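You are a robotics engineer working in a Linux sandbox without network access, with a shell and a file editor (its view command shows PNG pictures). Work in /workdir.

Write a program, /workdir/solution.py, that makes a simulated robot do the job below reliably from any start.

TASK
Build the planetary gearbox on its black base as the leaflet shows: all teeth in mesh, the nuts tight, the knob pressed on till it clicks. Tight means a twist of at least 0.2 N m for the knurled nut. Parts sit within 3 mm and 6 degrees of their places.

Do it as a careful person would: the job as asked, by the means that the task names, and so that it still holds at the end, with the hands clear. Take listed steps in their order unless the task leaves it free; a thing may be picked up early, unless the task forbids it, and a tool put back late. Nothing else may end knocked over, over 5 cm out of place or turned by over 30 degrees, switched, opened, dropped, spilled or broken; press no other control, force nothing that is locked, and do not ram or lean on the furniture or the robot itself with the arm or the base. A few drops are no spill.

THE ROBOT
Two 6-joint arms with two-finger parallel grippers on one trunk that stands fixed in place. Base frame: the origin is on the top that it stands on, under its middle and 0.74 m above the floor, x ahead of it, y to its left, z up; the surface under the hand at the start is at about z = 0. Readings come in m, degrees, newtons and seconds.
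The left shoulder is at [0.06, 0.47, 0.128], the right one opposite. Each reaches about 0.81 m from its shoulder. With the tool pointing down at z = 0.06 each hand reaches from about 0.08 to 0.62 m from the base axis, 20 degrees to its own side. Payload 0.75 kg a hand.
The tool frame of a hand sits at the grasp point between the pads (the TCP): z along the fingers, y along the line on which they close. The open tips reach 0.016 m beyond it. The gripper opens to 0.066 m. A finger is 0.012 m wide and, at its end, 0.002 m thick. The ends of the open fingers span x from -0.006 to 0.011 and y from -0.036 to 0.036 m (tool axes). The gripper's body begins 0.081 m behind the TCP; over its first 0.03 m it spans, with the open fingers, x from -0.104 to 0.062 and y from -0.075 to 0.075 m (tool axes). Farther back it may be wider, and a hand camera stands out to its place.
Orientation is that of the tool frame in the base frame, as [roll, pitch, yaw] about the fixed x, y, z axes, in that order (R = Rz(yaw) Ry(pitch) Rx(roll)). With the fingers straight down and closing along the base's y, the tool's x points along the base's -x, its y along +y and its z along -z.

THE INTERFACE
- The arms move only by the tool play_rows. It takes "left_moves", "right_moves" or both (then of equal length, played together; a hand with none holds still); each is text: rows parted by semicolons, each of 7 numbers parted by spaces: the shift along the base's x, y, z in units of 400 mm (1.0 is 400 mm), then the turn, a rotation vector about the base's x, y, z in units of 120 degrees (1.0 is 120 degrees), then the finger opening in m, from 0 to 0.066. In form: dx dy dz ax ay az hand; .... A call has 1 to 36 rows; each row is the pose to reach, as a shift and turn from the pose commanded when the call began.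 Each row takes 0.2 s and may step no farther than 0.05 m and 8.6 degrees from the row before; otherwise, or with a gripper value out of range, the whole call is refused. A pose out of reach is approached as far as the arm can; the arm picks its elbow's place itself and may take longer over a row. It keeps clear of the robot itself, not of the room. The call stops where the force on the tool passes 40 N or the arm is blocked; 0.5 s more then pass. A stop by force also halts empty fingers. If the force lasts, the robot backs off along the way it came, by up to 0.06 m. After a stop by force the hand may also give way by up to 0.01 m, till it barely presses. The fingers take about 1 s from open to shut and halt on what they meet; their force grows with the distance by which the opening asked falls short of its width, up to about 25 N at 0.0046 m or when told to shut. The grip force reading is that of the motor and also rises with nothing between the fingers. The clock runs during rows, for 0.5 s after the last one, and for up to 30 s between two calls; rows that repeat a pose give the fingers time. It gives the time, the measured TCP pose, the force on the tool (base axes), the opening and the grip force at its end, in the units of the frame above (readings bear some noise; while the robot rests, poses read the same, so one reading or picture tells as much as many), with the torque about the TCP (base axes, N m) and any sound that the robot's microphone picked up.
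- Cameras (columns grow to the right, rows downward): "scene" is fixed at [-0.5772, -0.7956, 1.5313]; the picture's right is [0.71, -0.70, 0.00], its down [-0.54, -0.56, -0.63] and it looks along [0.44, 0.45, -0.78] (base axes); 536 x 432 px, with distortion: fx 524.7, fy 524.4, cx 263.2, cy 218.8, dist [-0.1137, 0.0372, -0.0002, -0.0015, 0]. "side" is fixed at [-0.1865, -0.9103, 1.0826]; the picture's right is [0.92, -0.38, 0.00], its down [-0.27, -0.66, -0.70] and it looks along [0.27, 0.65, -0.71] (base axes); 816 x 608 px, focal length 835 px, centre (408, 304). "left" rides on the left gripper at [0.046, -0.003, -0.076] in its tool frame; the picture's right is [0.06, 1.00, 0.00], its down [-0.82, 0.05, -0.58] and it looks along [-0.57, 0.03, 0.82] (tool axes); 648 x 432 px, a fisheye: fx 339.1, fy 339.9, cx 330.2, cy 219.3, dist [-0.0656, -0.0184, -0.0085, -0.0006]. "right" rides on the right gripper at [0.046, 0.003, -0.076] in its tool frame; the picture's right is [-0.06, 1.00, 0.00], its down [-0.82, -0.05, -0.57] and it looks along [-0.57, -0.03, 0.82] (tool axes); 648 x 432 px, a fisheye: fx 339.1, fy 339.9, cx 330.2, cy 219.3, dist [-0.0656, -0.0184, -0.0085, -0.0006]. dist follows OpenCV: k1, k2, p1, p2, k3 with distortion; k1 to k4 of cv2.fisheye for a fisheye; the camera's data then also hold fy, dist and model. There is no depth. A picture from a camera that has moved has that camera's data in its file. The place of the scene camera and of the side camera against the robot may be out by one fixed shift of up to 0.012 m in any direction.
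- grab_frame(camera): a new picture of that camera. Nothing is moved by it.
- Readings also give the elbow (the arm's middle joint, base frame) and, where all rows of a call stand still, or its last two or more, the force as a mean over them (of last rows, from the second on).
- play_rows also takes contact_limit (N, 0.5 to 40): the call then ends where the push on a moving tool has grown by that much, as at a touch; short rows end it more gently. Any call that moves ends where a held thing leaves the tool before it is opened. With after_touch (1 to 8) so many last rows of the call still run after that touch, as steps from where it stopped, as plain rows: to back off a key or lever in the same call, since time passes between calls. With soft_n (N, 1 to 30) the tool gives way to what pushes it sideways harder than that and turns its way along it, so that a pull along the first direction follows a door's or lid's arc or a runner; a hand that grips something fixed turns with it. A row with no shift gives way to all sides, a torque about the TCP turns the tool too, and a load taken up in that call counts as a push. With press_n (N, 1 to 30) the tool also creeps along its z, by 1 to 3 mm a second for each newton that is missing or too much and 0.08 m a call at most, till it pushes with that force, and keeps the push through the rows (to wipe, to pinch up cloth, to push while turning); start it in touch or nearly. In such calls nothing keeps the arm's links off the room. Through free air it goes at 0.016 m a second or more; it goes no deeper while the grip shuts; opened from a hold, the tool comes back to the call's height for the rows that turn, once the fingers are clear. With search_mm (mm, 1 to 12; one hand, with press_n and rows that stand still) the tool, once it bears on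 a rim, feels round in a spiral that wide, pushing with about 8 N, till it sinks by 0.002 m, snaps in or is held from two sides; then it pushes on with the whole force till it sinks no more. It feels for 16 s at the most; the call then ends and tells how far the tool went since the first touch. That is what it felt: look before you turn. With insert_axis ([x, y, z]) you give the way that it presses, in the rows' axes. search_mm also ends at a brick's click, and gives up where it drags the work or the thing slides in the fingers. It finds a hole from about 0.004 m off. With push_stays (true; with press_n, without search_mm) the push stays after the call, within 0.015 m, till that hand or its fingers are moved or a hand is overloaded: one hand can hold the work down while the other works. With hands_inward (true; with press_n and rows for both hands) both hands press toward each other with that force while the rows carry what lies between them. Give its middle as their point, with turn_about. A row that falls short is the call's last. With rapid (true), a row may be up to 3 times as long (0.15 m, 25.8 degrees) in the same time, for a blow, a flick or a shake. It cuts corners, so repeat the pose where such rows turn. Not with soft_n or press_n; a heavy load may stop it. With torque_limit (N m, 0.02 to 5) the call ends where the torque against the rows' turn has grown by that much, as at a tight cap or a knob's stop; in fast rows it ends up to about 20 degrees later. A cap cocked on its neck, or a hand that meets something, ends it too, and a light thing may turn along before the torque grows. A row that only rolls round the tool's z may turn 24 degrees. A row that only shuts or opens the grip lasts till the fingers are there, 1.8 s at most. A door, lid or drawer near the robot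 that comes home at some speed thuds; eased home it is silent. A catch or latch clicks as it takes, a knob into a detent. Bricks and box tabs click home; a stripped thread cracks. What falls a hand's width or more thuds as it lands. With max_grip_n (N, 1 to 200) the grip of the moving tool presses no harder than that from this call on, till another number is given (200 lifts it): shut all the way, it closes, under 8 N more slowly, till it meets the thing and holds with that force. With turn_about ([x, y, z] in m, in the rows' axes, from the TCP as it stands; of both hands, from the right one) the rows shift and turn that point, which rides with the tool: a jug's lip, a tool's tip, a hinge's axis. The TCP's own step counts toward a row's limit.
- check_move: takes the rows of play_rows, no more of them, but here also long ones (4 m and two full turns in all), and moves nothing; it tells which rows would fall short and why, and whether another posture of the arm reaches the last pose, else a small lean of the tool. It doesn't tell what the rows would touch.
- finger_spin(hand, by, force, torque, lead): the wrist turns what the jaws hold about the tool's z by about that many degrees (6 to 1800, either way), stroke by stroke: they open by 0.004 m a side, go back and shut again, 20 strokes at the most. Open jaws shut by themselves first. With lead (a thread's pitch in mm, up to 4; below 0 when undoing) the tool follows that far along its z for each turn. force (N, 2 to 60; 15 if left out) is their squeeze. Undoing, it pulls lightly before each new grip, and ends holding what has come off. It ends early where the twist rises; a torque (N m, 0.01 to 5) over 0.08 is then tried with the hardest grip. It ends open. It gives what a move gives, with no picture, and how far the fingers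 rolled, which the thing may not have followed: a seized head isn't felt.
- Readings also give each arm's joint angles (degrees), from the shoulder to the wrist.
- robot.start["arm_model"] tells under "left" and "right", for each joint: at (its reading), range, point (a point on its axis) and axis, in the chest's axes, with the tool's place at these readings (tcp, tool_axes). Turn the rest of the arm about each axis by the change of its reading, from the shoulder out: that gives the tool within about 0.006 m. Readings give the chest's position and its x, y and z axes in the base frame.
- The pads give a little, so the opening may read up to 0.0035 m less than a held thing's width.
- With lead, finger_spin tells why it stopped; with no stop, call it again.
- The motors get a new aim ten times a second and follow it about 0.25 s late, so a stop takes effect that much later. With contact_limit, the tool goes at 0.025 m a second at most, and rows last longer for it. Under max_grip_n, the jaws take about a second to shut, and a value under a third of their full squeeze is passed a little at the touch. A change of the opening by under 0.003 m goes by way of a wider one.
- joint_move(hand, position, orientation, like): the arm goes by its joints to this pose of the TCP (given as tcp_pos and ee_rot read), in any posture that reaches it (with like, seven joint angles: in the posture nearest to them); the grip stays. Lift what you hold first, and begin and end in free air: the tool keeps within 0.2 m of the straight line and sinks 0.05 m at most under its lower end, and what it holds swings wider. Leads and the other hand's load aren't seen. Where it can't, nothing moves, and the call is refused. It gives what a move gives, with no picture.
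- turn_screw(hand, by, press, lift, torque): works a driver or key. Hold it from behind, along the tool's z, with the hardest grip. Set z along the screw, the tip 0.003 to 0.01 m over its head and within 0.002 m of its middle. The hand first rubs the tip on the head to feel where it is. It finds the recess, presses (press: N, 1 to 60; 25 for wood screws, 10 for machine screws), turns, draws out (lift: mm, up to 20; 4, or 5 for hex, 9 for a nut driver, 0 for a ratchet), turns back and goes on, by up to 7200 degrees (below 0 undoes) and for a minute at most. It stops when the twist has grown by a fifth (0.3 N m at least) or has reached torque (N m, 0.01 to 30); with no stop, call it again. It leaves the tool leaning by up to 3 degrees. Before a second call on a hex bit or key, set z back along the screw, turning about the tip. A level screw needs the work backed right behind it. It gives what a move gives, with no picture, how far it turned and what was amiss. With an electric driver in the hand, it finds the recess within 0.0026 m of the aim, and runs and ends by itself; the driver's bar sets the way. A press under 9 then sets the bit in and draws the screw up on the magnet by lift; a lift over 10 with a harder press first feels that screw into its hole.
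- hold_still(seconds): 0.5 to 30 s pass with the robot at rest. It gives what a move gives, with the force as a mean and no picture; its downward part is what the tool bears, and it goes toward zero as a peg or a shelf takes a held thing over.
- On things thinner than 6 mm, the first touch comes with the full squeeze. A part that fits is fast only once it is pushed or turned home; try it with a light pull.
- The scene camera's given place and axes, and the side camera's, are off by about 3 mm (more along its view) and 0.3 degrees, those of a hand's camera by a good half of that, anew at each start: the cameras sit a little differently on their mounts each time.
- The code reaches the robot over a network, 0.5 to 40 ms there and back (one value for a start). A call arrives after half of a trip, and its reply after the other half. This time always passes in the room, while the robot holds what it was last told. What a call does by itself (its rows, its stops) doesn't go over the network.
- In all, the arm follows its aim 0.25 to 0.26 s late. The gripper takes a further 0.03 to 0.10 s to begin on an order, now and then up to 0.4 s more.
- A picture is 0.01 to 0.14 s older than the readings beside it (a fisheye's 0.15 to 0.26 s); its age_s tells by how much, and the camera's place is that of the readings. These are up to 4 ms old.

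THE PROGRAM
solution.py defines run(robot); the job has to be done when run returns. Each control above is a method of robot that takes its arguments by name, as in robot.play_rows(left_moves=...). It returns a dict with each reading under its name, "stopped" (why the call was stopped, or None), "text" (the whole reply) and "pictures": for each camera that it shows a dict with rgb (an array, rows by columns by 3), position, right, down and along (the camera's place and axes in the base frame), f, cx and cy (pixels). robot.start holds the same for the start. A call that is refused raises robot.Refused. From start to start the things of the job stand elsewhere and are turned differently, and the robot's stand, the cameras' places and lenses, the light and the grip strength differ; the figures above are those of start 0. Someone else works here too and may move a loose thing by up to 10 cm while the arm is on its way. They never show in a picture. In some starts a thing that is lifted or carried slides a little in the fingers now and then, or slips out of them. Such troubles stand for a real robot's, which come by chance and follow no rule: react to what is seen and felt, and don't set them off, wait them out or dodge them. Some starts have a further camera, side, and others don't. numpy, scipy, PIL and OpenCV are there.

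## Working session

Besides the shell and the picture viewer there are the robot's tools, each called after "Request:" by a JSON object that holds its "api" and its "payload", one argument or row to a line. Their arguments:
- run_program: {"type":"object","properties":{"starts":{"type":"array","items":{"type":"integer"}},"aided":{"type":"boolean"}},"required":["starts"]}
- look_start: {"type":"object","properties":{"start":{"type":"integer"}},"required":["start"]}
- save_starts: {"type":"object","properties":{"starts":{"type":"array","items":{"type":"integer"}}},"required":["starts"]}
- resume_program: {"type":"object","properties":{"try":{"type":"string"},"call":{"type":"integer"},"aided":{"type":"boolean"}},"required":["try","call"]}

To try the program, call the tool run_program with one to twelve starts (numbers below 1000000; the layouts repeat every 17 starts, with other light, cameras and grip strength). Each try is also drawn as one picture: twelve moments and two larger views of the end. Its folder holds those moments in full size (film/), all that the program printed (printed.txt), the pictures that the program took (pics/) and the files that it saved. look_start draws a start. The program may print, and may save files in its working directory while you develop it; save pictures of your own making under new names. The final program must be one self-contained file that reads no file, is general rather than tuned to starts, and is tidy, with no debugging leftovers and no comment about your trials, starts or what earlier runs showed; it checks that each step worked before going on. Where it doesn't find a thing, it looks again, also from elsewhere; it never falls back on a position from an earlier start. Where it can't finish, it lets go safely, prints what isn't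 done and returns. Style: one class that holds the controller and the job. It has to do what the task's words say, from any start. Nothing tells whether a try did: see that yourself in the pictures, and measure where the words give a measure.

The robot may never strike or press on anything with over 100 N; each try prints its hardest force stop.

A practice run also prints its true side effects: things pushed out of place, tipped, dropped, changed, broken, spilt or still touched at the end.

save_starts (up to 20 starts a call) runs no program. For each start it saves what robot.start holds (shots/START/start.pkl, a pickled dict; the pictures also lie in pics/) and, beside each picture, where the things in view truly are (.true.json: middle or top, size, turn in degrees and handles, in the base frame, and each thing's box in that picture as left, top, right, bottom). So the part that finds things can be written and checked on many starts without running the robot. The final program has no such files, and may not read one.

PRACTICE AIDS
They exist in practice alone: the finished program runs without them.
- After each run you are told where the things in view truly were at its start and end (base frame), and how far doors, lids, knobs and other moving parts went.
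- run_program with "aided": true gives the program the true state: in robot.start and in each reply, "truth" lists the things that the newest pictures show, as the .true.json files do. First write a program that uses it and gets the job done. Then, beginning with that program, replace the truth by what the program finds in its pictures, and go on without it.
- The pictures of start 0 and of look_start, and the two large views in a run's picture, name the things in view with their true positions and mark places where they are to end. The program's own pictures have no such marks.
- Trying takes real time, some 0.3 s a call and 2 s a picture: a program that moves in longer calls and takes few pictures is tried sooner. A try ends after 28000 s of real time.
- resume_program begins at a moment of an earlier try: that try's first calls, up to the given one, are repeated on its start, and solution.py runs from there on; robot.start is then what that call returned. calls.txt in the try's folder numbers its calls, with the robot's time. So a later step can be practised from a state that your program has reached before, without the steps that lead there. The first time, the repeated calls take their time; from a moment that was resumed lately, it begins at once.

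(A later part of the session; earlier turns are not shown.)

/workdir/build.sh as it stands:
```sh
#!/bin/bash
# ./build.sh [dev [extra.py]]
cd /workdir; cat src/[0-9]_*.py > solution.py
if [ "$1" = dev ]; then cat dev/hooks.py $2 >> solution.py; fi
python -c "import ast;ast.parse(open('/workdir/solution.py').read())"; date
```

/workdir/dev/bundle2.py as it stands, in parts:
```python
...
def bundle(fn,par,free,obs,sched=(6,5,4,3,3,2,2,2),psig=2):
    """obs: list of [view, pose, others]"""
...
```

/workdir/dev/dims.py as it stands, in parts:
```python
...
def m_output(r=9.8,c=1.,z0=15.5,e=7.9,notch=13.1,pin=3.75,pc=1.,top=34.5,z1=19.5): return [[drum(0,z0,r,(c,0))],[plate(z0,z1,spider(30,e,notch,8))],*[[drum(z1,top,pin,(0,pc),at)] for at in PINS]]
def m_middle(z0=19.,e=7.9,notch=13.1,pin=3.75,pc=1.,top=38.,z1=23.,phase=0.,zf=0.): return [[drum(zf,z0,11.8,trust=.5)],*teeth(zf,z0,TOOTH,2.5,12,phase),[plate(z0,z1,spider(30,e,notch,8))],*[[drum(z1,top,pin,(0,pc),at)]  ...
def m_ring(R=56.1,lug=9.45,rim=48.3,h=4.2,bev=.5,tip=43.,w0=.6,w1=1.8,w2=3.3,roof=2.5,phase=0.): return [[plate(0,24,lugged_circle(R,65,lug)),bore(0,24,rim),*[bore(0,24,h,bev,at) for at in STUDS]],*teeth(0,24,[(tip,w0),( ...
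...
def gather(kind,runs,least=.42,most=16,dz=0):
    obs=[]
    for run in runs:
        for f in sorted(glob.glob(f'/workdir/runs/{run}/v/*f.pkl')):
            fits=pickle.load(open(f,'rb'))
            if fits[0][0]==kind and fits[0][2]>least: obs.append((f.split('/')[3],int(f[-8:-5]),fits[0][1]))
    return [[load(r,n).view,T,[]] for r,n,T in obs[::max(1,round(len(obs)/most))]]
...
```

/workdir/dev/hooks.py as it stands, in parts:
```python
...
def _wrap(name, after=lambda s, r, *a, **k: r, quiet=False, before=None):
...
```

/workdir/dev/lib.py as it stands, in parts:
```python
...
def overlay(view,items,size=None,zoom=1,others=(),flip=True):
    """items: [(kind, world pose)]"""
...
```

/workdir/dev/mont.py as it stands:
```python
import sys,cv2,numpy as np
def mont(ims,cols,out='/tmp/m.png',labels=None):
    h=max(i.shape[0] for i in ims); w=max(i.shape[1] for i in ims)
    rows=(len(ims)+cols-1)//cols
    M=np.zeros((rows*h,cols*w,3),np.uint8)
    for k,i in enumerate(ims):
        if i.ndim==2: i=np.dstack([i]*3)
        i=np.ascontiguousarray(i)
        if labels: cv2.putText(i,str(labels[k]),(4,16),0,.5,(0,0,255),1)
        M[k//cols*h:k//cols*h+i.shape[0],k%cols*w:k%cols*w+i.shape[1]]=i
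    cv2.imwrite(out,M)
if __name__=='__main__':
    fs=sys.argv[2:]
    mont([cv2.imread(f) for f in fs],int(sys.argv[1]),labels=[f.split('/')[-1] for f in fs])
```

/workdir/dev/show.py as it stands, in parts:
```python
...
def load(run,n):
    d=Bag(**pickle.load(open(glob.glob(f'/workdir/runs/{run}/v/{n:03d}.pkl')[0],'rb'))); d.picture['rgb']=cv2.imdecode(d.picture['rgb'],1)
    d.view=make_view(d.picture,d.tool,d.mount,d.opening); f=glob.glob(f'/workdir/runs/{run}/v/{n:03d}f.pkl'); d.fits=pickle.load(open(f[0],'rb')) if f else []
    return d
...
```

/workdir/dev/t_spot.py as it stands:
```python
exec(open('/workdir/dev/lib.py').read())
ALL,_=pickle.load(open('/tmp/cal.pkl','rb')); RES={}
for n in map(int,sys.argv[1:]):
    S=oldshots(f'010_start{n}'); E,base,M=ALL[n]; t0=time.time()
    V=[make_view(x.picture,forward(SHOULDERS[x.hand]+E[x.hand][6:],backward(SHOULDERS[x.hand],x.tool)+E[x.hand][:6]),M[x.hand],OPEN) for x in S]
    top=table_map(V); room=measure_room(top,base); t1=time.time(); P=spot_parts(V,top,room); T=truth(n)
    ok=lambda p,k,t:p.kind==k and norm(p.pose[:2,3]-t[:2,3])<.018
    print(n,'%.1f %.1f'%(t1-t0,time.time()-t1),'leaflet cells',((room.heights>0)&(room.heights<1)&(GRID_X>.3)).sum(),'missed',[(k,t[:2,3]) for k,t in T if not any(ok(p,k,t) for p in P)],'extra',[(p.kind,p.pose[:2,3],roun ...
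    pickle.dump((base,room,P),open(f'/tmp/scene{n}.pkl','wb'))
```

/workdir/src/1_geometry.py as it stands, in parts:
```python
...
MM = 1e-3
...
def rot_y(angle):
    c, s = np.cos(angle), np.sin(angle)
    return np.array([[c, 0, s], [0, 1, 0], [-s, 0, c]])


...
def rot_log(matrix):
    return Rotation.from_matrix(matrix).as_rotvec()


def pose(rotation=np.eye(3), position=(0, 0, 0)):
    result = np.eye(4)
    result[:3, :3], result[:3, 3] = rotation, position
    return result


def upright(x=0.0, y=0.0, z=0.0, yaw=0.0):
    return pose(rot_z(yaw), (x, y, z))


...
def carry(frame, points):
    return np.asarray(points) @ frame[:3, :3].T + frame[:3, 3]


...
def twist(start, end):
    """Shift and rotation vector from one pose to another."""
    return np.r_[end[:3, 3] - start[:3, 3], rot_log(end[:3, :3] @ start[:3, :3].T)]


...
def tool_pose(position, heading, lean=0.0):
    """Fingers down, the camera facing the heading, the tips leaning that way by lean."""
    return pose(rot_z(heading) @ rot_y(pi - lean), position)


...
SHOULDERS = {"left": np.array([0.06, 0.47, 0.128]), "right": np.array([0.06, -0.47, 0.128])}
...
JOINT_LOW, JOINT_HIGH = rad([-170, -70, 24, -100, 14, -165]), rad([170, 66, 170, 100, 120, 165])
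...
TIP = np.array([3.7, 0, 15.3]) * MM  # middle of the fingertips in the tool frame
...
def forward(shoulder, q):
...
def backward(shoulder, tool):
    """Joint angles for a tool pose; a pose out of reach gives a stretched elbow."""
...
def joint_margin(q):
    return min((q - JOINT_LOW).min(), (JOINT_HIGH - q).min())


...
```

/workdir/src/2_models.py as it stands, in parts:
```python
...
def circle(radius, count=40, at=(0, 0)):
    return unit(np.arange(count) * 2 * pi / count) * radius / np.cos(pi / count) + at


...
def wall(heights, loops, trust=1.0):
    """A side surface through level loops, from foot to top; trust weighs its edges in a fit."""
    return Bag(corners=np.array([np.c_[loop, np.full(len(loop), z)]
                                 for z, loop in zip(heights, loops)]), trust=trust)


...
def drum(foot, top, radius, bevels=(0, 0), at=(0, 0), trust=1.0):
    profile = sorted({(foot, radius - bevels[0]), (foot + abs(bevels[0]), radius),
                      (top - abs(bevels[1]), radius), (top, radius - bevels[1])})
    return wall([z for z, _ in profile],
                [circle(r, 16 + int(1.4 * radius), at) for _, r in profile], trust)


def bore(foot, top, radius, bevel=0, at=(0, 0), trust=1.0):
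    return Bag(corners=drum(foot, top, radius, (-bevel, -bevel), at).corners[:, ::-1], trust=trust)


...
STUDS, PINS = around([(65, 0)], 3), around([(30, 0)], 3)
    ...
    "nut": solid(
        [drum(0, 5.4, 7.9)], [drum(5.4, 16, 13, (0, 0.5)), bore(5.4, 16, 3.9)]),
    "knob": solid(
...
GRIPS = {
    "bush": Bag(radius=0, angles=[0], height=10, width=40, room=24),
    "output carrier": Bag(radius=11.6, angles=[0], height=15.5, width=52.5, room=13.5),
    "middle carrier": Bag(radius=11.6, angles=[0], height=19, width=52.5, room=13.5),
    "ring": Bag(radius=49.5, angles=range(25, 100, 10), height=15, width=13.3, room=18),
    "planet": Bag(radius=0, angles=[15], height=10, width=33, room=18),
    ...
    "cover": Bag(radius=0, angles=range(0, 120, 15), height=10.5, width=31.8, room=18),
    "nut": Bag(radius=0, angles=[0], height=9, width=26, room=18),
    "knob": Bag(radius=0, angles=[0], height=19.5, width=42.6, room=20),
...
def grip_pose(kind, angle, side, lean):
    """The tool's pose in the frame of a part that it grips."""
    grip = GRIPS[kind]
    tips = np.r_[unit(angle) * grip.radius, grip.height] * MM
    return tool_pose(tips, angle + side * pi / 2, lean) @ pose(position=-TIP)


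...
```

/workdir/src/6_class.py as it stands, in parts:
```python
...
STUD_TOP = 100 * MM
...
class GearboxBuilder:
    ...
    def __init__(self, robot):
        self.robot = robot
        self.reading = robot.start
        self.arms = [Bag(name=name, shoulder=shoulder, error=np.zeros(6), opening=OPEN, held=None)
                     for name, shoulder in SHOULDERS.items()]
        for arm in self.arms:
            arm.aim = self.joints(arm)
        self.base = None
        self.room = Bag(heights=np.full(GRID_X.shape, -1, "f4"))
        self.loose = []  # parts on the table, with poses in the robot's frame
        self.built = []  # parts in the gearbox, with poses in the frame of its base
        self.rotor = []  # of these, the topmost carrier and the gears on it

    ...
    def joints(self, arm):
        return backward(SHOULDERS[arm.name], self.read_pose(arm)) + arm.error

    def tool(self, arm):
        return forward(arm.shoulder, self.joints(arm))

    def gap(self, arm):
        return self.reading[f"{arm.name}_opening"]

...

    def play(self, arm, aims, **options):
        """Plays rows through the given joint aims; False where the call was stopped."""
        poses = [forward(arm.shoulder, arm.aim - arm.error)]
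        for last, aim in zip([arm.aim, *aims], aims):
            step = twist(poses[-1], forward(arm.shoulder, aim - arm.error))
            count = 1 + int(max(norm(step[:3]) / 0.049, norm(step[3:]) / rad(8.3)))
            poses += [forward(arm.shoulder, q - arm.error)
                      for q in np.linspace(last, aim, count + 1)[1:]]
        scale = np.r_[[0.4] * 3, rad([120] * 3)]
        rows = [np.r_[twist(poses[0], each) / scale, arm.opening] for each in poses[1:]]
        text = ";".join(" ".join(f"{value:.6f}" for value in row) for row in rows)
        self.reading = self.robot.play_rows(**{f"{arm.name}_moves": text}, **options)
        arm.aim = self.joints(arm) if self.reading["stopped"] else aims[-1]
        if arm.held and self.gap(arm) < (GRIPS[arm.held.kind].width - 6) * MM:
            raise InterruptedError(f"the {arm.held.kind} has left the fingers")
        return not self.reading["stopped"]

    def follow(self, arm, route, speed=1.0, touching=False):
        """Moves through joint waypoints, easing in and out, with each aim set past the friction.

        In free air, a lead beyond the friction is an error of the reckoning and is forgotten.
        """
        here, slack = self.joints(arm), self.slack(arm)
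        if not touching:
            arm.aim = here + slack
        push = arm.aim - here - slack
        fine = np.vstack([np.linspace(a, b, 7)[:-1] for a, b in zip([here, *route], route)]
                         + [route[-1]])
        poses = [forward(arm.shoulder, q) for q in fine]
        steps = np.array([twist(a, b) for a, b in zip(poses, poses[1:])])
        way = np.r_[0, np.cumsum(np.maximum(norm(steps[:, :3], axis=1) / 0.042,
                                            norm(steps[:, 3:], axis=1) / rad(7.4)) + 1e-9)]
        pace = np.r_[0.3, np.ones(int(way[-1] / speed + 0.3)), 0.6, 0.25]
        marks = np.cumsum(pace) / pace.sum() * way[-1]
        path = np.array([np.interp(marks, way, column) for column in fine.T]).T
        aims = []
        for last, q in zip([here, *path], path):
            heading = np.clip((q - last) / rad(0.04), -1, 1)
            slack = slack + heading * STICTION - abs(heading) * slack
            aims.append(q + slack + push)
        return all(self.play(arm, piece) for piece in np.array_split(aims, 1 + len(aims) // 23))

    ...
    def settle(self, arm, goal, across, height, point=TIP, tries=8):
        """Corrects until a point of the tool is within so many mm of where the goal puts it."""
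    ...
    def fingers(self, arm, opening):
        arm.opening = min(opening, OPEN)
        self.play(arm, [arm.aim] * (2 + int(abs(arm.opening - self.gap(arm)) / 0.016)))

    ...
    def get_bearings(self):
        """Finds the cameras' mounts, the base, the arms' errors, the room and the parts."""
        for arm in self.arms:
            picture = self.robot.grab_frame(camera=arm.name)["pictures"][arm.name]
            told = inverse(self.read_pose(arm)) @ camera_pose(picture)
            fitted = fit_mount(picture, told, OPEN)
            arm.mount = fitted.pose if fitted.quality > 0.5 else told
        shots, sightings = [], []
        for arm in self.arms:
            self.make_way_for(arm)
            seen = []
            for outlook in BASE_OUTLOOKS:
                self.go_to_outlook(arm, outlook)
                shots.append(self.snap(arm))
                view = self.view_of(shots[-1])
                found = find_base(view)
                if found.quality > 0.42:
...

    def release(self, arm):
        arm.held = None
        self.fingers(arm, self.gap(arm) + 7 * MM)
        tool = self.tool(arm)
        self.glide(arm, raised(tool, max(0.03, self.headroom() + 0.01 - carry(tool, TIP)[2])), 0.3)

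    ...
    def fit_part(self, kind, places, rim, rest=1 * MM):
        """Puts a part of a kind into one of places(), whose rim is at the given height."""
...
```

```bash
cd /workdir; sed -i 's/TOOTH,2.5,12/TOOTH,12/g' dev/dims.py; cat > /tmp/c.py <<'E'
exec(open('/workdir/dev/dims.py').read())
obs=gather('nut',['013_*'],.2)
def m_nut(z=5.4,r=7.9,R=13.,b=3.9,top=16.,c0=.5,c1=.5): return [[drum(0,z,r)],[drum(z,top,R,(c0,c1)),bore(z,top,b)]]
bundle(m_nut,{},'z r b c0 c1'.split(),obs)
mont([overlay(o[0],[('tmp',o[1])],size=400) for o in obs]+[cv2.resize(load('013_start12',12).picture['rgb'][::-1,::-1,::-1][:,108:540],(400,400))],4)
E
python /tmp/c.py
```

```text
m_nut z=1.07(0.33) r=7.90(2.00) b=4.09(0.02) c0=5.27(0.31) c1=0.90(0.17) q [0.45 0.36 0.59 0.45 0.49 0.68 0.71]
```

View /tmp/m.png

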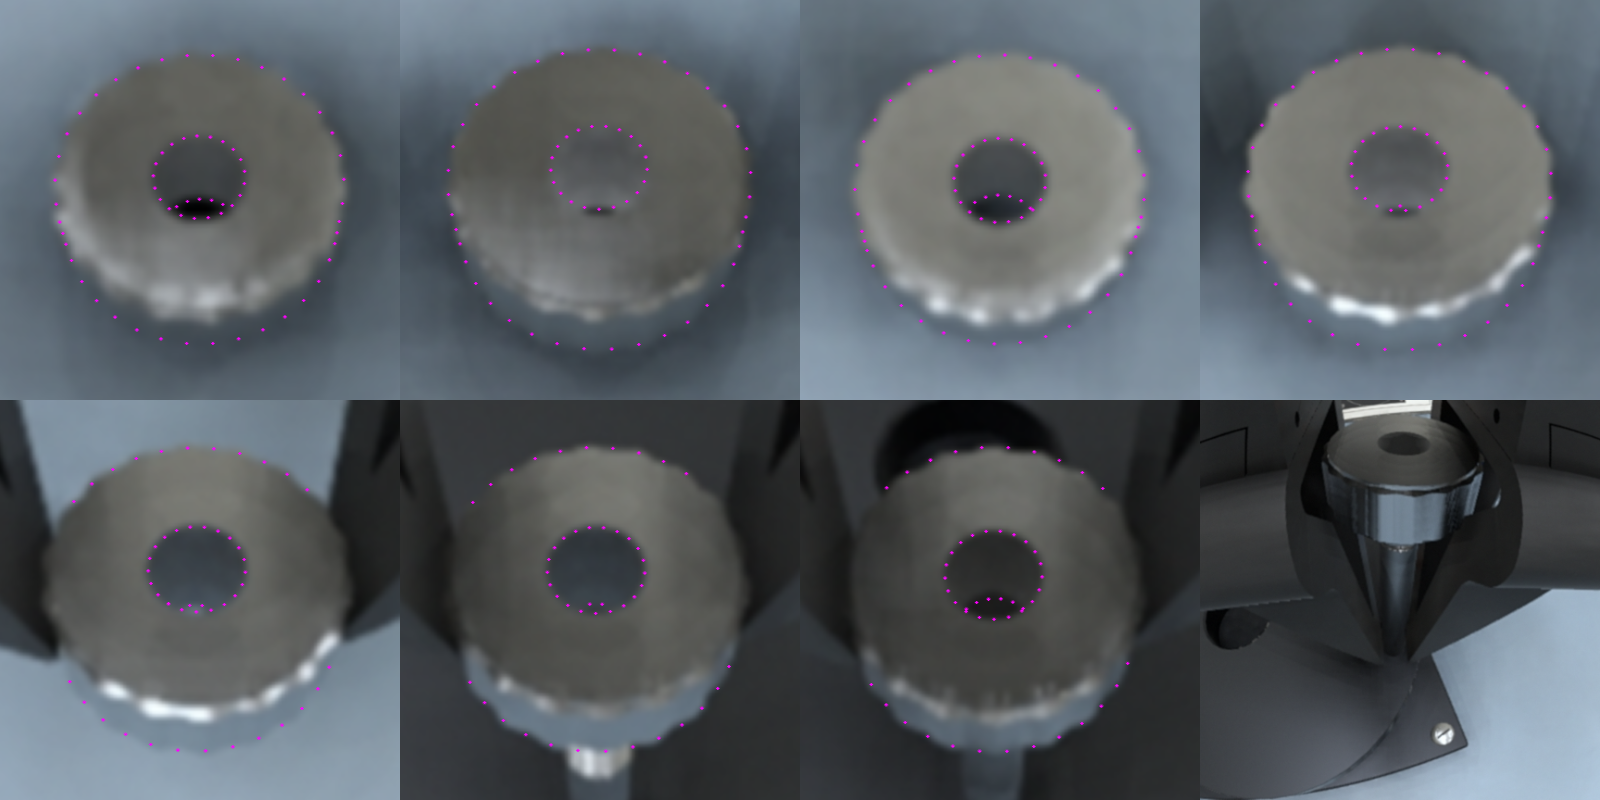

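```bash
cd /workdir && cat > /tmp/a.py <<'E'
exec(open('/workdir/dev/lib.py').read())
def rd(r,h): return pose(Rotation.from_euler('xyz',r[h+'_ee_rot'],degrees=True).as_matrix(),r[h+'_tcp_pos'])
for run in '010_start12','010_start3','010_start7':
  L=pickle.load(open(f'/workdir/runs/{run}/log.pkl','rb'))
  for h in SHOULDERS:
    sh=SHOULDERS[h]; S=rd(L[0][2],h); print(run,h,L[0][2][h+'_ee_rot'],L[0][2][h+'_tcp_pos']); R=[]
    for n,kw,r,c in L:
        if n=='play_rows' and h+'_moves' in kw:
            if r['stopped']: print('stop')
            C=c[h].copy(); a=deg(rot_log(rd(r,h)[:3,:3].T@C[:3,:3])); C[:3,:3]=C[:3,:3]@S[:3,:3].T@rot_y(pi)
            R.append(np.r_[a,deg(rot_log(rd(r,h)[:3,:3].T@C[:3,:3])),deg(backward(sh,C)-backward(sh,rd(r,h)))])
    print(' mean',np.mean(R,0),'\n sd  ',np.std(R,0))
E
python /tmp/a.py
```

```text
010_start12 left [179.5, -0.4, 180.0] [0.309, 0.1729, 0.2549]
 mean [-0.91 -0.31 -0.04 -0.41 -0.71 -0.03 -0.36 -0.66  0.98  0.4  -1.04 -0.32] 
 sd   [0.15 0.31 0.19 0.15 0.31 0.19 0.35 0.66 0.52 0.19 0.15 0.38]
010_start12 right [-179.3, -0.5, -179.9] [0.3464, -0.0742, 0.2524]
 mean [ 1.07 -0.03 -0.01  0.37 -0.53  0.09  0.12 -0.39  1.79 -0.42 -1.93  0.11] 
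 sd   [0.16 0.51 0.19 0.16 0.51 0.19 0.29 0.67 0.47 0.13 0.3  0.32]
010_start3 left [179.5, -0.4, -180.0] [0.3071, 0.1769, 0.3044]
 mean [-0.82 -0.38 -0.11 -0.32 -0.78 -0.11 -0.26 -0.29  0.55  0.29 -1.04 -0.31] 
 sd   [0.08 0.41 0.26 0.08 0.41 0.26 0.18 0.78 0.56 0.1  0.22 0.32]
010_start3 right [-179.4, -0.5, -179.8] [0.3426, -0.0896, 0.253]
 mean [ 1.    0.08 -0.03  0.4  -0.42  0.17  0.4  -0.29  1.37 -0.39 -1.5   0.47] 
 sd   [0.2  0.44 0.16 0.2  0.44 0.16 0.34 0.68 0.49 0.17 0.23 0.4 ]
010_start7 left [179.4, -0.4, 179.9] [0.308, 0.1749, 0.2546]
 mean [-0.96 -0.24 -0.04 -0.36 -0.64 -0.14 -0.17 -0.47  0.83  0.33 -1.   -0.25] 
 sd   [0.13 0.27 0.28 0.13 0.28 0.27 0.2  0.6  0.46 0.14 0.18 0.18]
010_start7 right [-179.3, -0.4, 180.0] [0.3465, -0.0733, 0.2529]
 mean [ 1.07 -0.02  0.02  0.37 -0.42  0.02  0.32 -0.32  1.52 -0.37 -1.63  0.26] 
 sd   [0.13 0.49 0.21 0.13 0.49 0.21 0.23 0.77 0.67 0.11 0.26 0.34]
```

```bash
cd /workdir && python - <<'E'
s=open('src/2_models.py').read()
s=s.replace('''        [drum(0, 5.4, 7.9)], [drum(5.4, 16, 13, (0, 0.5)), bore(5.4, 16, 3.9)]),''','''        [drum(0, 15, 7.9, trust=0.4), bore(0, 15, 5, trust=0)],
        [drum(6, 15.2, 12.9, trust=0.3), bore(0, 16, 4.05)],
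        [wall((14, 15.2), (circle(6, 34), circle(12.9, 34)), 0.7), bore(14, 15, 5, trust=0)]),''')
open('src/2_models.py','w').write(s)
s=open('src/6_class.py').read()
def sub(a,b,new):
    global s
    i=s.index(a); j=s.index(b,i); s=s[:i]+new+s[j:]
s=s.replace('''        for arm in self.arms:
            arm.aim = self.joints(arm)
''','')
sub('    def play(','    def follow(','''    def take_over(self, arm):
        """Orders the pose that the arm reads, so that its command is known from here on."""
        self.forget_lead(arm)
        self.reading = self.robot.joint_move(hand=arm.name,
                                             position=self.reading[f"{arm.name}_tcp_pos"],
                                             orientation=self.reading[f"{arm.name}_ee_rot"])

    def forget_lead(self, arm):
        arm.aim = self.joints(arm)
        arm.command = arm.aim - arm.error

    def send(self, arm, moves, change, **options):
        """Plays rows that change the joints' aim by so much; False where the call was stopped."""
        rows = [np.r_[move[:3] / 0.4, move[3:] / rad(120), arm.opening] for move in moves]
        text = ";".join(" ".join(f"{value:.6f}" for value in row) for row in rows)
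        self.reading = self.robot.play_rows(**{f"{arm.name}_moves": text}, **options)
        arm.aim, arm.command = arm.aim + change, arm.command + change
        if self.reading["stopped"]:
            self.forget_lead(arm)
        if arm.held and self.gap(arm) < (GRIPS[arm.held.kind].width - 6) * MM:
            raise InterruptedError(f"the {arm.held.kind} has left the fingers")
        return not self.reading["stopped"]

    def play(self, arm, aims):
        """Takes the joints' aims through the given ones, in rows of an allowed length."""
        path = np.clip(aims - arm.aim + arm.command, JOINT_LOW - rad(8), JOINT_HIGH + rad(4))
        poses = [forward(arm.shoulder, arm.command)]
        for last, q in zip([arm.command, *path], path):
            step = twist(poses[-1], forward(arm.shoulder, q))
            count = 1 + int(max(norm(step[:3]) / 0.049, norm(step[3:]) / rad(8.3)))
            poses += [forward(arm.shoulder, each) for each in np.linspace(last, q, count + 1)[1:]]
        return self.send(arm, [twist(poses[0], each) for each in poses[1:]], path[-1] - arm.command)

    def roll(self, arm, opening, angle, step=23, **options):
        """Sets the fingers, then rolls the hand about its own axis."""
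        arm.opening = opening
        axis = forward(arm.shoulder, arm.command)[:3, 2]
        angles = np.linspace(0, angle, 2 + int(abs(deg(angle)) / step))
        return self.send(arm, [np.r_[0, 0, 0, axis * each] for each in angles],
                         np.eye(6)[5] * angle, **options)

''')
s=s.replace('''        self.play(arm, [arm.aim] * (2 + int(abs(arm.opening - self.gap(arm)) / 0.016)))''','''        self.send(arm, np.zeros((2, 6)), 0)''')
s=s.replace('''            arm.mount = fitted.pose if fitted.quality > 0.5 else told
''','''            arm.mount = fitted.pose if fitted.quality > 0.5 else told
            self.take_over(arm)
''')
s=s.replace('''    def release(self, arm):''','''    def screw(self, arm, seat):
        """Runs the held nut down its stud, stroke by stroke; True once it is tight."""
        arm.held = None
        for stroke in range(14):
            if stroke:
                self.roll(arm, 36 * MM, rad(-150) - self.joints(arm)[5])
            place = carry(arm.base @ seat, (0, 0, (21 + max(0, 8 - stroke)) * MM))
            heading = np.arctan2(*(place - arm.shoulder)[1::-1])
            q = next(q for lean in range(30) if joint_margin(q := backward(
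                arm.shoulder, tool_pose(place, heading, rad(lean)))) > rad(3))
            if stroke:
                self.settle(arm, forward(arm.shoulder, np.r_[q[:5], self.joints(arm)[5]]), 1.2, 1.5)
            if not self.roll(arm, 16 * MM, rad(150) - self.joints(arm)[5], torque_limit=0.3):
                self.roll(arm, 16 * MM, rad(8), 2)
                if self.reading[f"{arm.name}_wrist_torque"][2] > 0.28:
                    return True
        return False

    def release(self, arm):''')
open('src/6_class.py','w').write(s)
s=open('src/2_models.py').read()
s=s.replace('''    return tool_pose(tips, angle + side * pi / 2, lean) @ pose(position=-TIP)''','''    point = TIP * [kind != "nut", 1, 1]  # a nut is held on the axis that the hand rolls about
    return tool_pose(tips, angle + side * pi / 2, lean) @ pose(position=-point)''').replace('"nut": Bag(radius=0, angles=[0], height=9,','"nut": Bag(radius=0, angles=[0], height=5.5,')
open('src/2_models.py','w').write(s)
E
cat >> dev/hooks.py <<'E'
def _truth(s, name, z=.03): return [(x['centre'], x['yaw'], x['tilt']) for x in s.reading.get('truth') or [] if name in x['name'] and x['centre'][2] > z]
_wrap('roll', lambda s, r, arm, o, a, *x, **k: f'{deg(a):.0f} {r} {s.tool(arm)[:3,3]*1e3} ax{deg(s.tool(arm)[:2,2])} q5 {deg(s.joints(arm)[5]):.1f} gap {s.gap(arm)*1e3:.1f} T{s.reading[arm.name+"_wrist_torque"]} F{s.reading[arm.name+"_force"]} {_truth(s,"nut")}', True)
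_wrap('screw'); _wrap('press')
E
cat > dev/x_nut.py <<'E'
def _main(d):
    d.get_bearings()
    d.fit_part("nut", lambda: [upright(*stud, 84 * MM) for stud in STUDS[:1] * MM], STUD_TOP, 9 * MM)
E
python dev/t_spot.py 3 5 & python dev/t_spot.py 6 7; wait; ./build.sh dev dev/x_nut.py;  python - <<'E'
import pickle
A,_=pickle.load(open('/tmp/cal.pkl','rb'))
for n,(E,b,M) in A.items(): print(n,b[:2,3].round(3),end='; ')
E
```

```text
6 1.3 6.2 leaflet cells 13072 missed [] extra [('knob', array([0.33, 0.17]), 0.71)]
7 1.2 7.0 leaflet cells 12654 missed [] extra [('knob', array([ 0.46, -0.05]), 0.72), ('planet', array([0.71, 0.18]), 0.39), ('nut', array([0.72, 0.21]), 0.32)]
3 1.4 5.6 leaflet cells 13542 missed [] extra [('knob', array([ 0.42, -0.31]), 0.74)]
5 1.1 8.2 leaflet cells 12900 missed [] extra [('knob', array([0.29, 0.08]), 0.75)]
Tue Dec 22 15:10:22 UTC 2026
0 [ 0.203 -0.054]; 1 [0.347 0.052]; 2 [ 0.351 -0.05 ]; 3 [ 0.345 -0.049]; 5 [ 0.35  -0.054]; 6 [ 0.341 -0.003]; 7 [ 0.343 -0.043]; 9 [ 0.346 -0.051]; 12 [ 0.342 -0.051]; 16 [ 0.357 -0.045]; 
```

Request:
{"api": "run_program", "payload": {
  "starts": [6],
  "aided": true
}}

```text
start 6: the program ran to its end; ended at 263 s after 177 calls; force stops 1, the hardest at 40 N; side effects: none; picture: runs/014_start6/film.png
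truly, at the start (base frame, m): bronze bush middle [0.431, 0.095, 0.008], turned 105.0 degrees; output carrier middle [0.159, 0.192, 0.017], turned -34.0 degrees; middle carrier middle [0.352, -0.132, 0.019], turned 87.0 degrees; planet gear middle [0.221, 0.047, 0.008], turned -110.0 degrees; planet gear middle [0.245, 0.112, 0.008], turned 27.0 degrees; planet gear middle [0.158, 0.362, 0.008], turned 17.0 degrees; planet gear middle [0.117, -0.184, 0.008], turned 54.0 degrees; planet gear middle [0.113, -0.1, 0.008], turned 168.0 degrees; planet gear middle [0.067, -0.298, 0.008], turned -29.0 degrees; ring gear middle [0.366, 0.454, 0.012], turned -50.0 degrees; ring gear middle [0.342, -0.288, 0.012], turned -82.0 degrees; sun gear middle [0.513, 0.015, 0.026], turned -11.0 degrees; gearbox cover middle [0.461, 0.234, 0.009], turned -9.0 degrees; knurled nut middle [0.204, -0.066, 0.008], turned 22.0 degrees; knurled nut middle [0.467, -0.05, 0.008], turned -88.0 degrees; knurled nut middle [0.501, -0.196, 0.008], turned 164.0 degrees
truly, at the end (base frame, m): bronze bush middle [0.431, 0.095, 0.008], turned 105.0 degrees; output carrier middle [0.159, 0.192, 0.017], turned -34.0 degrees; middle carrier middle [0.352, -0.132, 0.019], turned 87.0 degrees; planet gear middle [0.221, 0.047, 0.008], turned -110.0 degrees; planet gear middle [0.245, 0.112, 0.008], turned 27.0 degrees; planet gear middle [0.158, 0.362, 0.008], turned 17.0 degrees; planet gear middle [0.117, -0.184, 0.008], turned 54.0 degrees; planet gear middle [0.113, -0.1, 0.008], turned 168.0 degrees; planet gear middle [0.067, -0.298, 0.008], turned -29.0 degrees; ring gear middle [0.366, 0.454, 0.012], turned -50.0 degrees; ring gear middle [0.342, -0.288, 0.012], turned -82.0 degrees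; sun gear middle [0.513, 0.015, 0.026], turned -11.0 degrees; gearbox cover middle [0.461, 0.234, 0.009], turned -9.0 degrees; knurled nut middle [0.204, -0.066, 0.008], turned 22.0 degrees; knurled nut middle [0.467, -0.05, 0.008], turned -88.0 degrees; knurled nut middle [0.413, 0.0, 0.092], turned 179.0 degrees
built 1 real 261 cpu 18
```

```bash
cd /workdir && cat runs/014*/dev.txt | cut -c1-220 | head -70
```

```text
 get_bearings t=0 c=0
 =get_bearings[54] ('[342.1 -3.7 0.0]r[0.0 0.0 -0.4]', ['[0.2 -0.0 0.0 -0.7 3.4 5.0]', '[-0.0 0.0 -0.0 0.1 -0.3 3.2]'], 'bu co kn mi nu nu nu ou pl pl pl pl pl pl ri ri su')
 fit_part t=64 c=54 nut
  =plan right cost 9 from [492.6 -200.5] lean 16 q [31 29 90  0 43  2] -> [53 37 59 -2 67  9]
  pick t=64 c=54 right nut
   =sight_loose #1 q0.50/183 [1.4 3.3 1.1]r[-0.0 0.0 0.2] z1.1
   =sight_loose #2 q0.49/232 [-0.5 -0.1 1.0]r[0.0 0.0 -2.6] z2.1
   =settle[2] True (1,1.2) [-0.4 0.5 -0.4]r[-0.1 -0.1 0.1]
   =fingers[1] 16.0 -> 24.9 29.8N
   =sight_held #3 q0.39/142 [-0.3 -0.2 1.5]r[0.9 -1.0 -0.4] gap 24.9
  =pick[17] True
  insert t=93 c=71 right
   =sight_held #4 q0.42/150 [-0.0 -0.2 0.1]r[0.1 -0.2 -2.0] gap 24.9
   =sight_stack #4 q0.63/579 [-1.7 1.5 3.0]r[-0.2 0.3 0.1] part [63.8 -0.5 112.9] tilt 1.1
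   lower t=96 c=74 right
    . [-1.8 0.1 22.7] p [0.9 -0.5 -1.9] F [-12.2 -16.0 -4.6]
    . [-0.1 0.2 20.8] p [0.5 -0.5 -1.1] F [1.0 0.3 3.7]
    . [0.3 0.7 16.8] p [-0.1 -0.6 -0.9] F [2.3 2.6 5.3]
    . [0.6 -0.9 13.6] p [-0.3 0.2 0.0] F [8.5 11.9 0.7]
    . [0.6 0.7 12.9] p [-0.8 0.1 -2.2] F [1.1 2.5 5.3]
    . [0.7 0.7 10.8] p [-1.4 -0.6 -3.1] F [4.1 5.4 5.4]
    . [0.9 0.7 7.2] p [-1.3 -0.8 -0.5] F [-7.7 -8.7 -2.2]
    . [0.8 1.0 6.8] p [-0.1 -0.2 -0.8] F [-4.1 -5.4 3.5]
   =sight_held #5 q0.46/168 [-0.3 -0.0 0.6]r[0.7 -2.7 -0.1] gap 24.9
   =sight_stack #5 q0.63/635 [-0.1 0.3 0.1]r[0.1 0.3 0.1] part [66.2 1.1 90.7] tilt 2.6
  =insert[13] True
  screw t=106 c=84 right
   =roll[1] 139 True [404.6 -2.4 111.9] ax[9.3 11.1] q5 149.2 gap 25.0 T[-0.22, 0.17, 0.04] F[9.8, 14.7, 7.5] [([0.413, 0.0, 0.099], 45.0, 0)]
   =roll[1] -299 True [404.5 -5.3 110.1] ax[9.0 10.5] q5 -148.3 gap 36.3 T[-0.16, 0.12, -0.03] F[0.7, 1.9, 2.7] [([0.413, 0.0, 0.099], 45.0, 0)]
   =settle[8] False (1.2,1.5) [-1.4 -0.4 -7.8]r[-0.4 0.3 -0.0]
   =roll[1] 298 True [405.6 -2.2 104.1] ax[2.6 3.3] q5 148.8 gap 21.9 T[0.02, -0.62, 0.03] F[-15.1, -18.2, -15.5] [([0.413, 0.0, 0.098], 107.0, 0)]
   =roll[1] -299 True [406.7 -3.1 109.2] ax[2.8 3.6] q5 -148.4 gap 36.7 T[0.21, -0.1, 0.03] F[-3.0, -3.1, -4.2] [([0.413, 0.0, 0.098], 107.0, 0)]
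   =roll[1] 298 True [405.4 -1.7 110.8] ax[2.6 3.6] q5 149.3 gap 22.7 T[0.09, -0.23, 0.02] F[-13.6, -15.3, -1.3] [([0.413, 0.0, 0.097], 152.0, 0)]
   =roll[1] -299 True [406.6 -3.0 106.4] ax[2.5 3.2] q5 -148.7 gap 36.0 T[-0.15, 0.21, 0.0] F[7.3, 11.4, 3.6] [([0.413, 0.0, 0.097], 151.0, 0)]
   =roll[1] 299 True [405.3 -1.1 114.7] ax[3.2 4.3] q5 149.0 gap 23.3 T[-0.25, 0.17, 0.04] F[11.9, 16.6, 1.4] [([0.413, 0.0, 0.096], -164.0, 0)]
   =roll[1] -299 True [407.1 -1.9 117.7] ax[3.4 4.5] q5 -148.6 gap 36.6 T[-0.17, 0.22, -0.01] F[13.1, 17.0, 2.4] [([0.413, 0.0, 0.096], -164.0, 0)]
   =settle[8] False (1.2,1.5) [0.5 1.0 4.4]r[0.2 -0.1 0.1]
   =roll[1] 299 True [405.3 -1.7 112.8] ax[3.0 3.5] q5 149.8 gap 23.2 T[-0.15, 0.21, 0.03] F[-8.4, -11.1, -0.4] [([0.413, 0.0, 0.095], -120.0, 0)]
   =roll[1] -300 True [406.2 -0.3 115.6] ax[3.2 3.8] q5 -148.8 gap 36.5 T[-0.11, 0.03, 0.0] F[-0.1, -0.2, 2.4] [([0.413, 0.0, 0.095], -121.0, 0)]
   =roll[1] 299 True [405.4 -1.5 110.9] ax[3.0 4.1] q5 149.4 gap 23.3 T[-0.17, 0.29, 0.04] F[8.4, 10.9, 2.3] [([0.413, 0.0, 0.094], -75.0, 0)]
   =roll[1] -299 True [407.6 -2.8 117.7] ax[3.3 4.5] q5 -149.1 gap 36.3 T[-0.15, 0.15, 0.01] F[8.8, 10.9, 2.5] [([0.413, 0.0, 0.094], -75.0, 0)]
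   =roll[1] 299 True [405.5 -1.5 106.4] ax[3.0 3.7] q5 148.8 gap 23.2 T[0.04, -0.16, 0.01] F[-13.4, -16.9, -0.6] [([0.413, 0.0, 0.093], -28.0, 0)]
   =roll[1] -299 True [405.1 -2.1 101.1] ax[2.7 3.3] q5 -148.5 gap 36.2 T[0.22, -0.1, 0.0] F[-7.7, -10.4, -3.2] [([0.413, 0.0, 0.093], -29.0, 0)]
   !! play_rows 193.0 stopped in row 10 (right hand): the torque grew by the amount asked; the commanded pose is now the measured one ['stopped in row 10 (right hand): the torque grew by the amount asked; the commanded p
   =roll[1] 299 False [401.1 -5.9 107.9] ax[1.9 2.7] q5 8.8 gap 22.9 T[0.33, 0.17, -0.24] F[-0.6, -1.2, 5.3] [([0.413, 0.0, 0.092], -171.0, 0)]
   =roll[1] 8 True [400.8 -6.0 108.3] ax[2.1 2.5] q5 12.9 gap 22.7 T[0.06, -0.2, 0.26] F[-2.8, -3.0, 4.2] [([0.413, 0.0, 0.092], -173.0, 0)]
   !! play_rows 197.6 None ['right hand out of reach, approached as far as the arm can: row 8 (row 8: the arm is stretched; short by 0.003 m and 14.0 degrees)']
   =roll[1] -163 True [401.2 -6.7 114.2] ax[-0.9 2.3] q5 -114.7 gap 36.0 T[0.12, -0.2, -0.05] F[-5.4, -6.8, 0.5] [([0.413, 0.0, 0.092], -173.0, 0)]
   !! play_rows 200.9 stopped in row 5 (right hand): the force on the tool passed its limit at 40 N (the readings are from after the stop); the commanded pose is now the measured one ['stopped in row 5 (right hand): the 
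   !! play_rows 207.3 stopped in row 4 (right hand): the torque grew by the amount asked; the commanded pose is now the measured one ['stopped in row 4 (right hand): the torque grew by the amount asked; the commanded pos
   =roll[1] 265 False [412.3 -8.0 109.5] ax[3.9 2.8] q5 -92.6 gap 21.8 T[-0.42, 0.23, -0.18] F[5.0, 3.1, 3.2] [([0.413, 0.0, 0.092], 179.0, 0)]
   =roll[1] 8 True [412.7 -9.3 109.5] ax[3.9 2.7] q5 -86.3 gap 19.6 T[0.05, -0.08, 0.13] F[-11.6, -23.0, -8.2] [([0.413, 0.0, 0.092], 179.0, 0)]
   =roll[1] -64 True [405.2 -3.0 114.9] ax[2.1 3.3] q5 -148.6 gap 35.9 T[0.12, -0.17, -0.04] F[-12.5, -16.4, -4.1] [([0.413, 0.0, 0.092], 179.0, 0)]
   !! play_rows 214.8 stopped in row 4 (right hand): the torque grew by the amount asked; the commanded pose is now the measured one ['stopped in row 4 (right hand): the torque grew by the amount asked; the commanded pos
   =roll[1] 299 False [414.4 -0.8 107.8] ax[4.8 4.9] q5 -139.2 gap 21.2 T[-0.29, -0.13, -0.46] F[0.5, -0.3, -4.8] [([0.413, 0.0, 0.092], -176.0, 0)]
   =roll[1] 8 True [415.4 -1.2 107.8] ax[4.8 5.1] q5 -134.5 gap 19.6 T[-0.09, -0.21, 0.06] F[12.7, 13.6, 0.4] [([0.413, 0.0, 0.092], -175.0, 0)]
   =roll[1] -15 True [407.8 -3.0 104.6] ax[3.4 3.9] q5 -149.0 gap 35.4 T[-0.22, 0.09, -0.03] F[3.8, 5.2, 1.6] [([0.413, 0.0, 0.092], -175.0, 0)]
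   !! play_rows 224.9 stopped in row 4 (right hand): the torque grew by the amount asked; the commanded pose is now the measured one ['stopped in row 4 (right hand): the torque grew by the amount asked; the commanded pos
   =roll[1] 299 False [414.4 -1.6 108.9] ax[4.5 5.1] q5 -137.8 gap 20.8 T[-0.04, -0.2, -0.27] F[-5.3, -9.7, -5.1] [([0.413, 0.0, 0.092], 180.0, 0)]
   =roll[1] 8 True [416.0 -2.0 109.1] ax[4.5 4.9] q5 -132.2 gap 19.0 T[-0.1, 0.21, 0.23] F[21.1, 23.5, 7.1] [([0.413, 0.0, 0.092], 179.0, 0)]
   =roll[1] -18 True [408.7 -2.1 107.1] ax[3.4 4.1] q5 -148.7 gap 35.9 T[0.14, -0.21, -0.01] F[-8.9, -13.1, -4.9] [([0.413, 0.0, 0.092], 179.0, 0)]
   !! play_rows 235.5 stopped in row 4 (right hand): the torque grew by the amount asked; the commanded pose is now the measured one ['stopped in row 4 (right hand): the torque grew by the amount asked; the commanded pos
   =roll[1] 299 False [415.5 -1.7 108.5] ax[4.5 4.9] q5 -134.4 gap 20.1 T[-0.38, 0.0, -0.32] F[0.0, -3.5, -4.0] [([0.413, 0.0, 0.092], 180.0, 0)]
   =roll[1] 8 True [417.0 -2.4 108.6] ax[4.8 4.8] q5 -128.7 gap 18.4 T[0.26, -0.44, -0.01] F[-5.1, -11.4, -5.7] [([0.413, 0.0, 0.092], 180.0, 0)]
   =roll[1] -21 True [408.3 -2.5 105.4] ax[3.2 4.0] q5 -149.1 gap 35.4 T[-0.15, 0.03, -0.01] F[-0.3, 0.0, -1.5] [([0.413, 0.0, 0.092], 180.0, 0)]
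   !! play_rows 246.5 stopped in row 4 (right hand): the torque grew by the amount asked; the commanded pose is now the measured one ['stopped in row 4 (right hand): the torque grew by the amount asked; the commanded pos
   =roll[1] 299 False [412.4 -0.9 109.0] ax[4.1 4.6] q5 -139.8 gap 22.7 T[-0.42, 0.21, -0.45] F[-1.5, -2.7, -3.0] [([0.413, 0.0, 0.092], -179.0, 0)]
   =roll[1] 8 True [411.7 -1.6 109.1] ax[4.2 4.5] q5 -134.8 gap 22.7 T[0.11, -0.47, 0.24] F[-6.9, -12.2, -6.0] [([0.413, 0.0, 0.092], -180.0, 0)]
   =roll[1] -15 True [409.6 -1.0 109.1] ax[3.5 4.5] q5 -148.5 gap 35.6 T[0.03, -0.09, -0.04] F[7.4, 9.8, 3.2] [([0.413, 0.0, 0.092], -180.0, 0)]
   !! play_rows 255.6 stopped in row 4 (right hand): the torque grew by the amount asked; the commanded pose is now the measured one ['stopped in row 4 (right hand): the torque grew by the amount asked; the commanded pos
```

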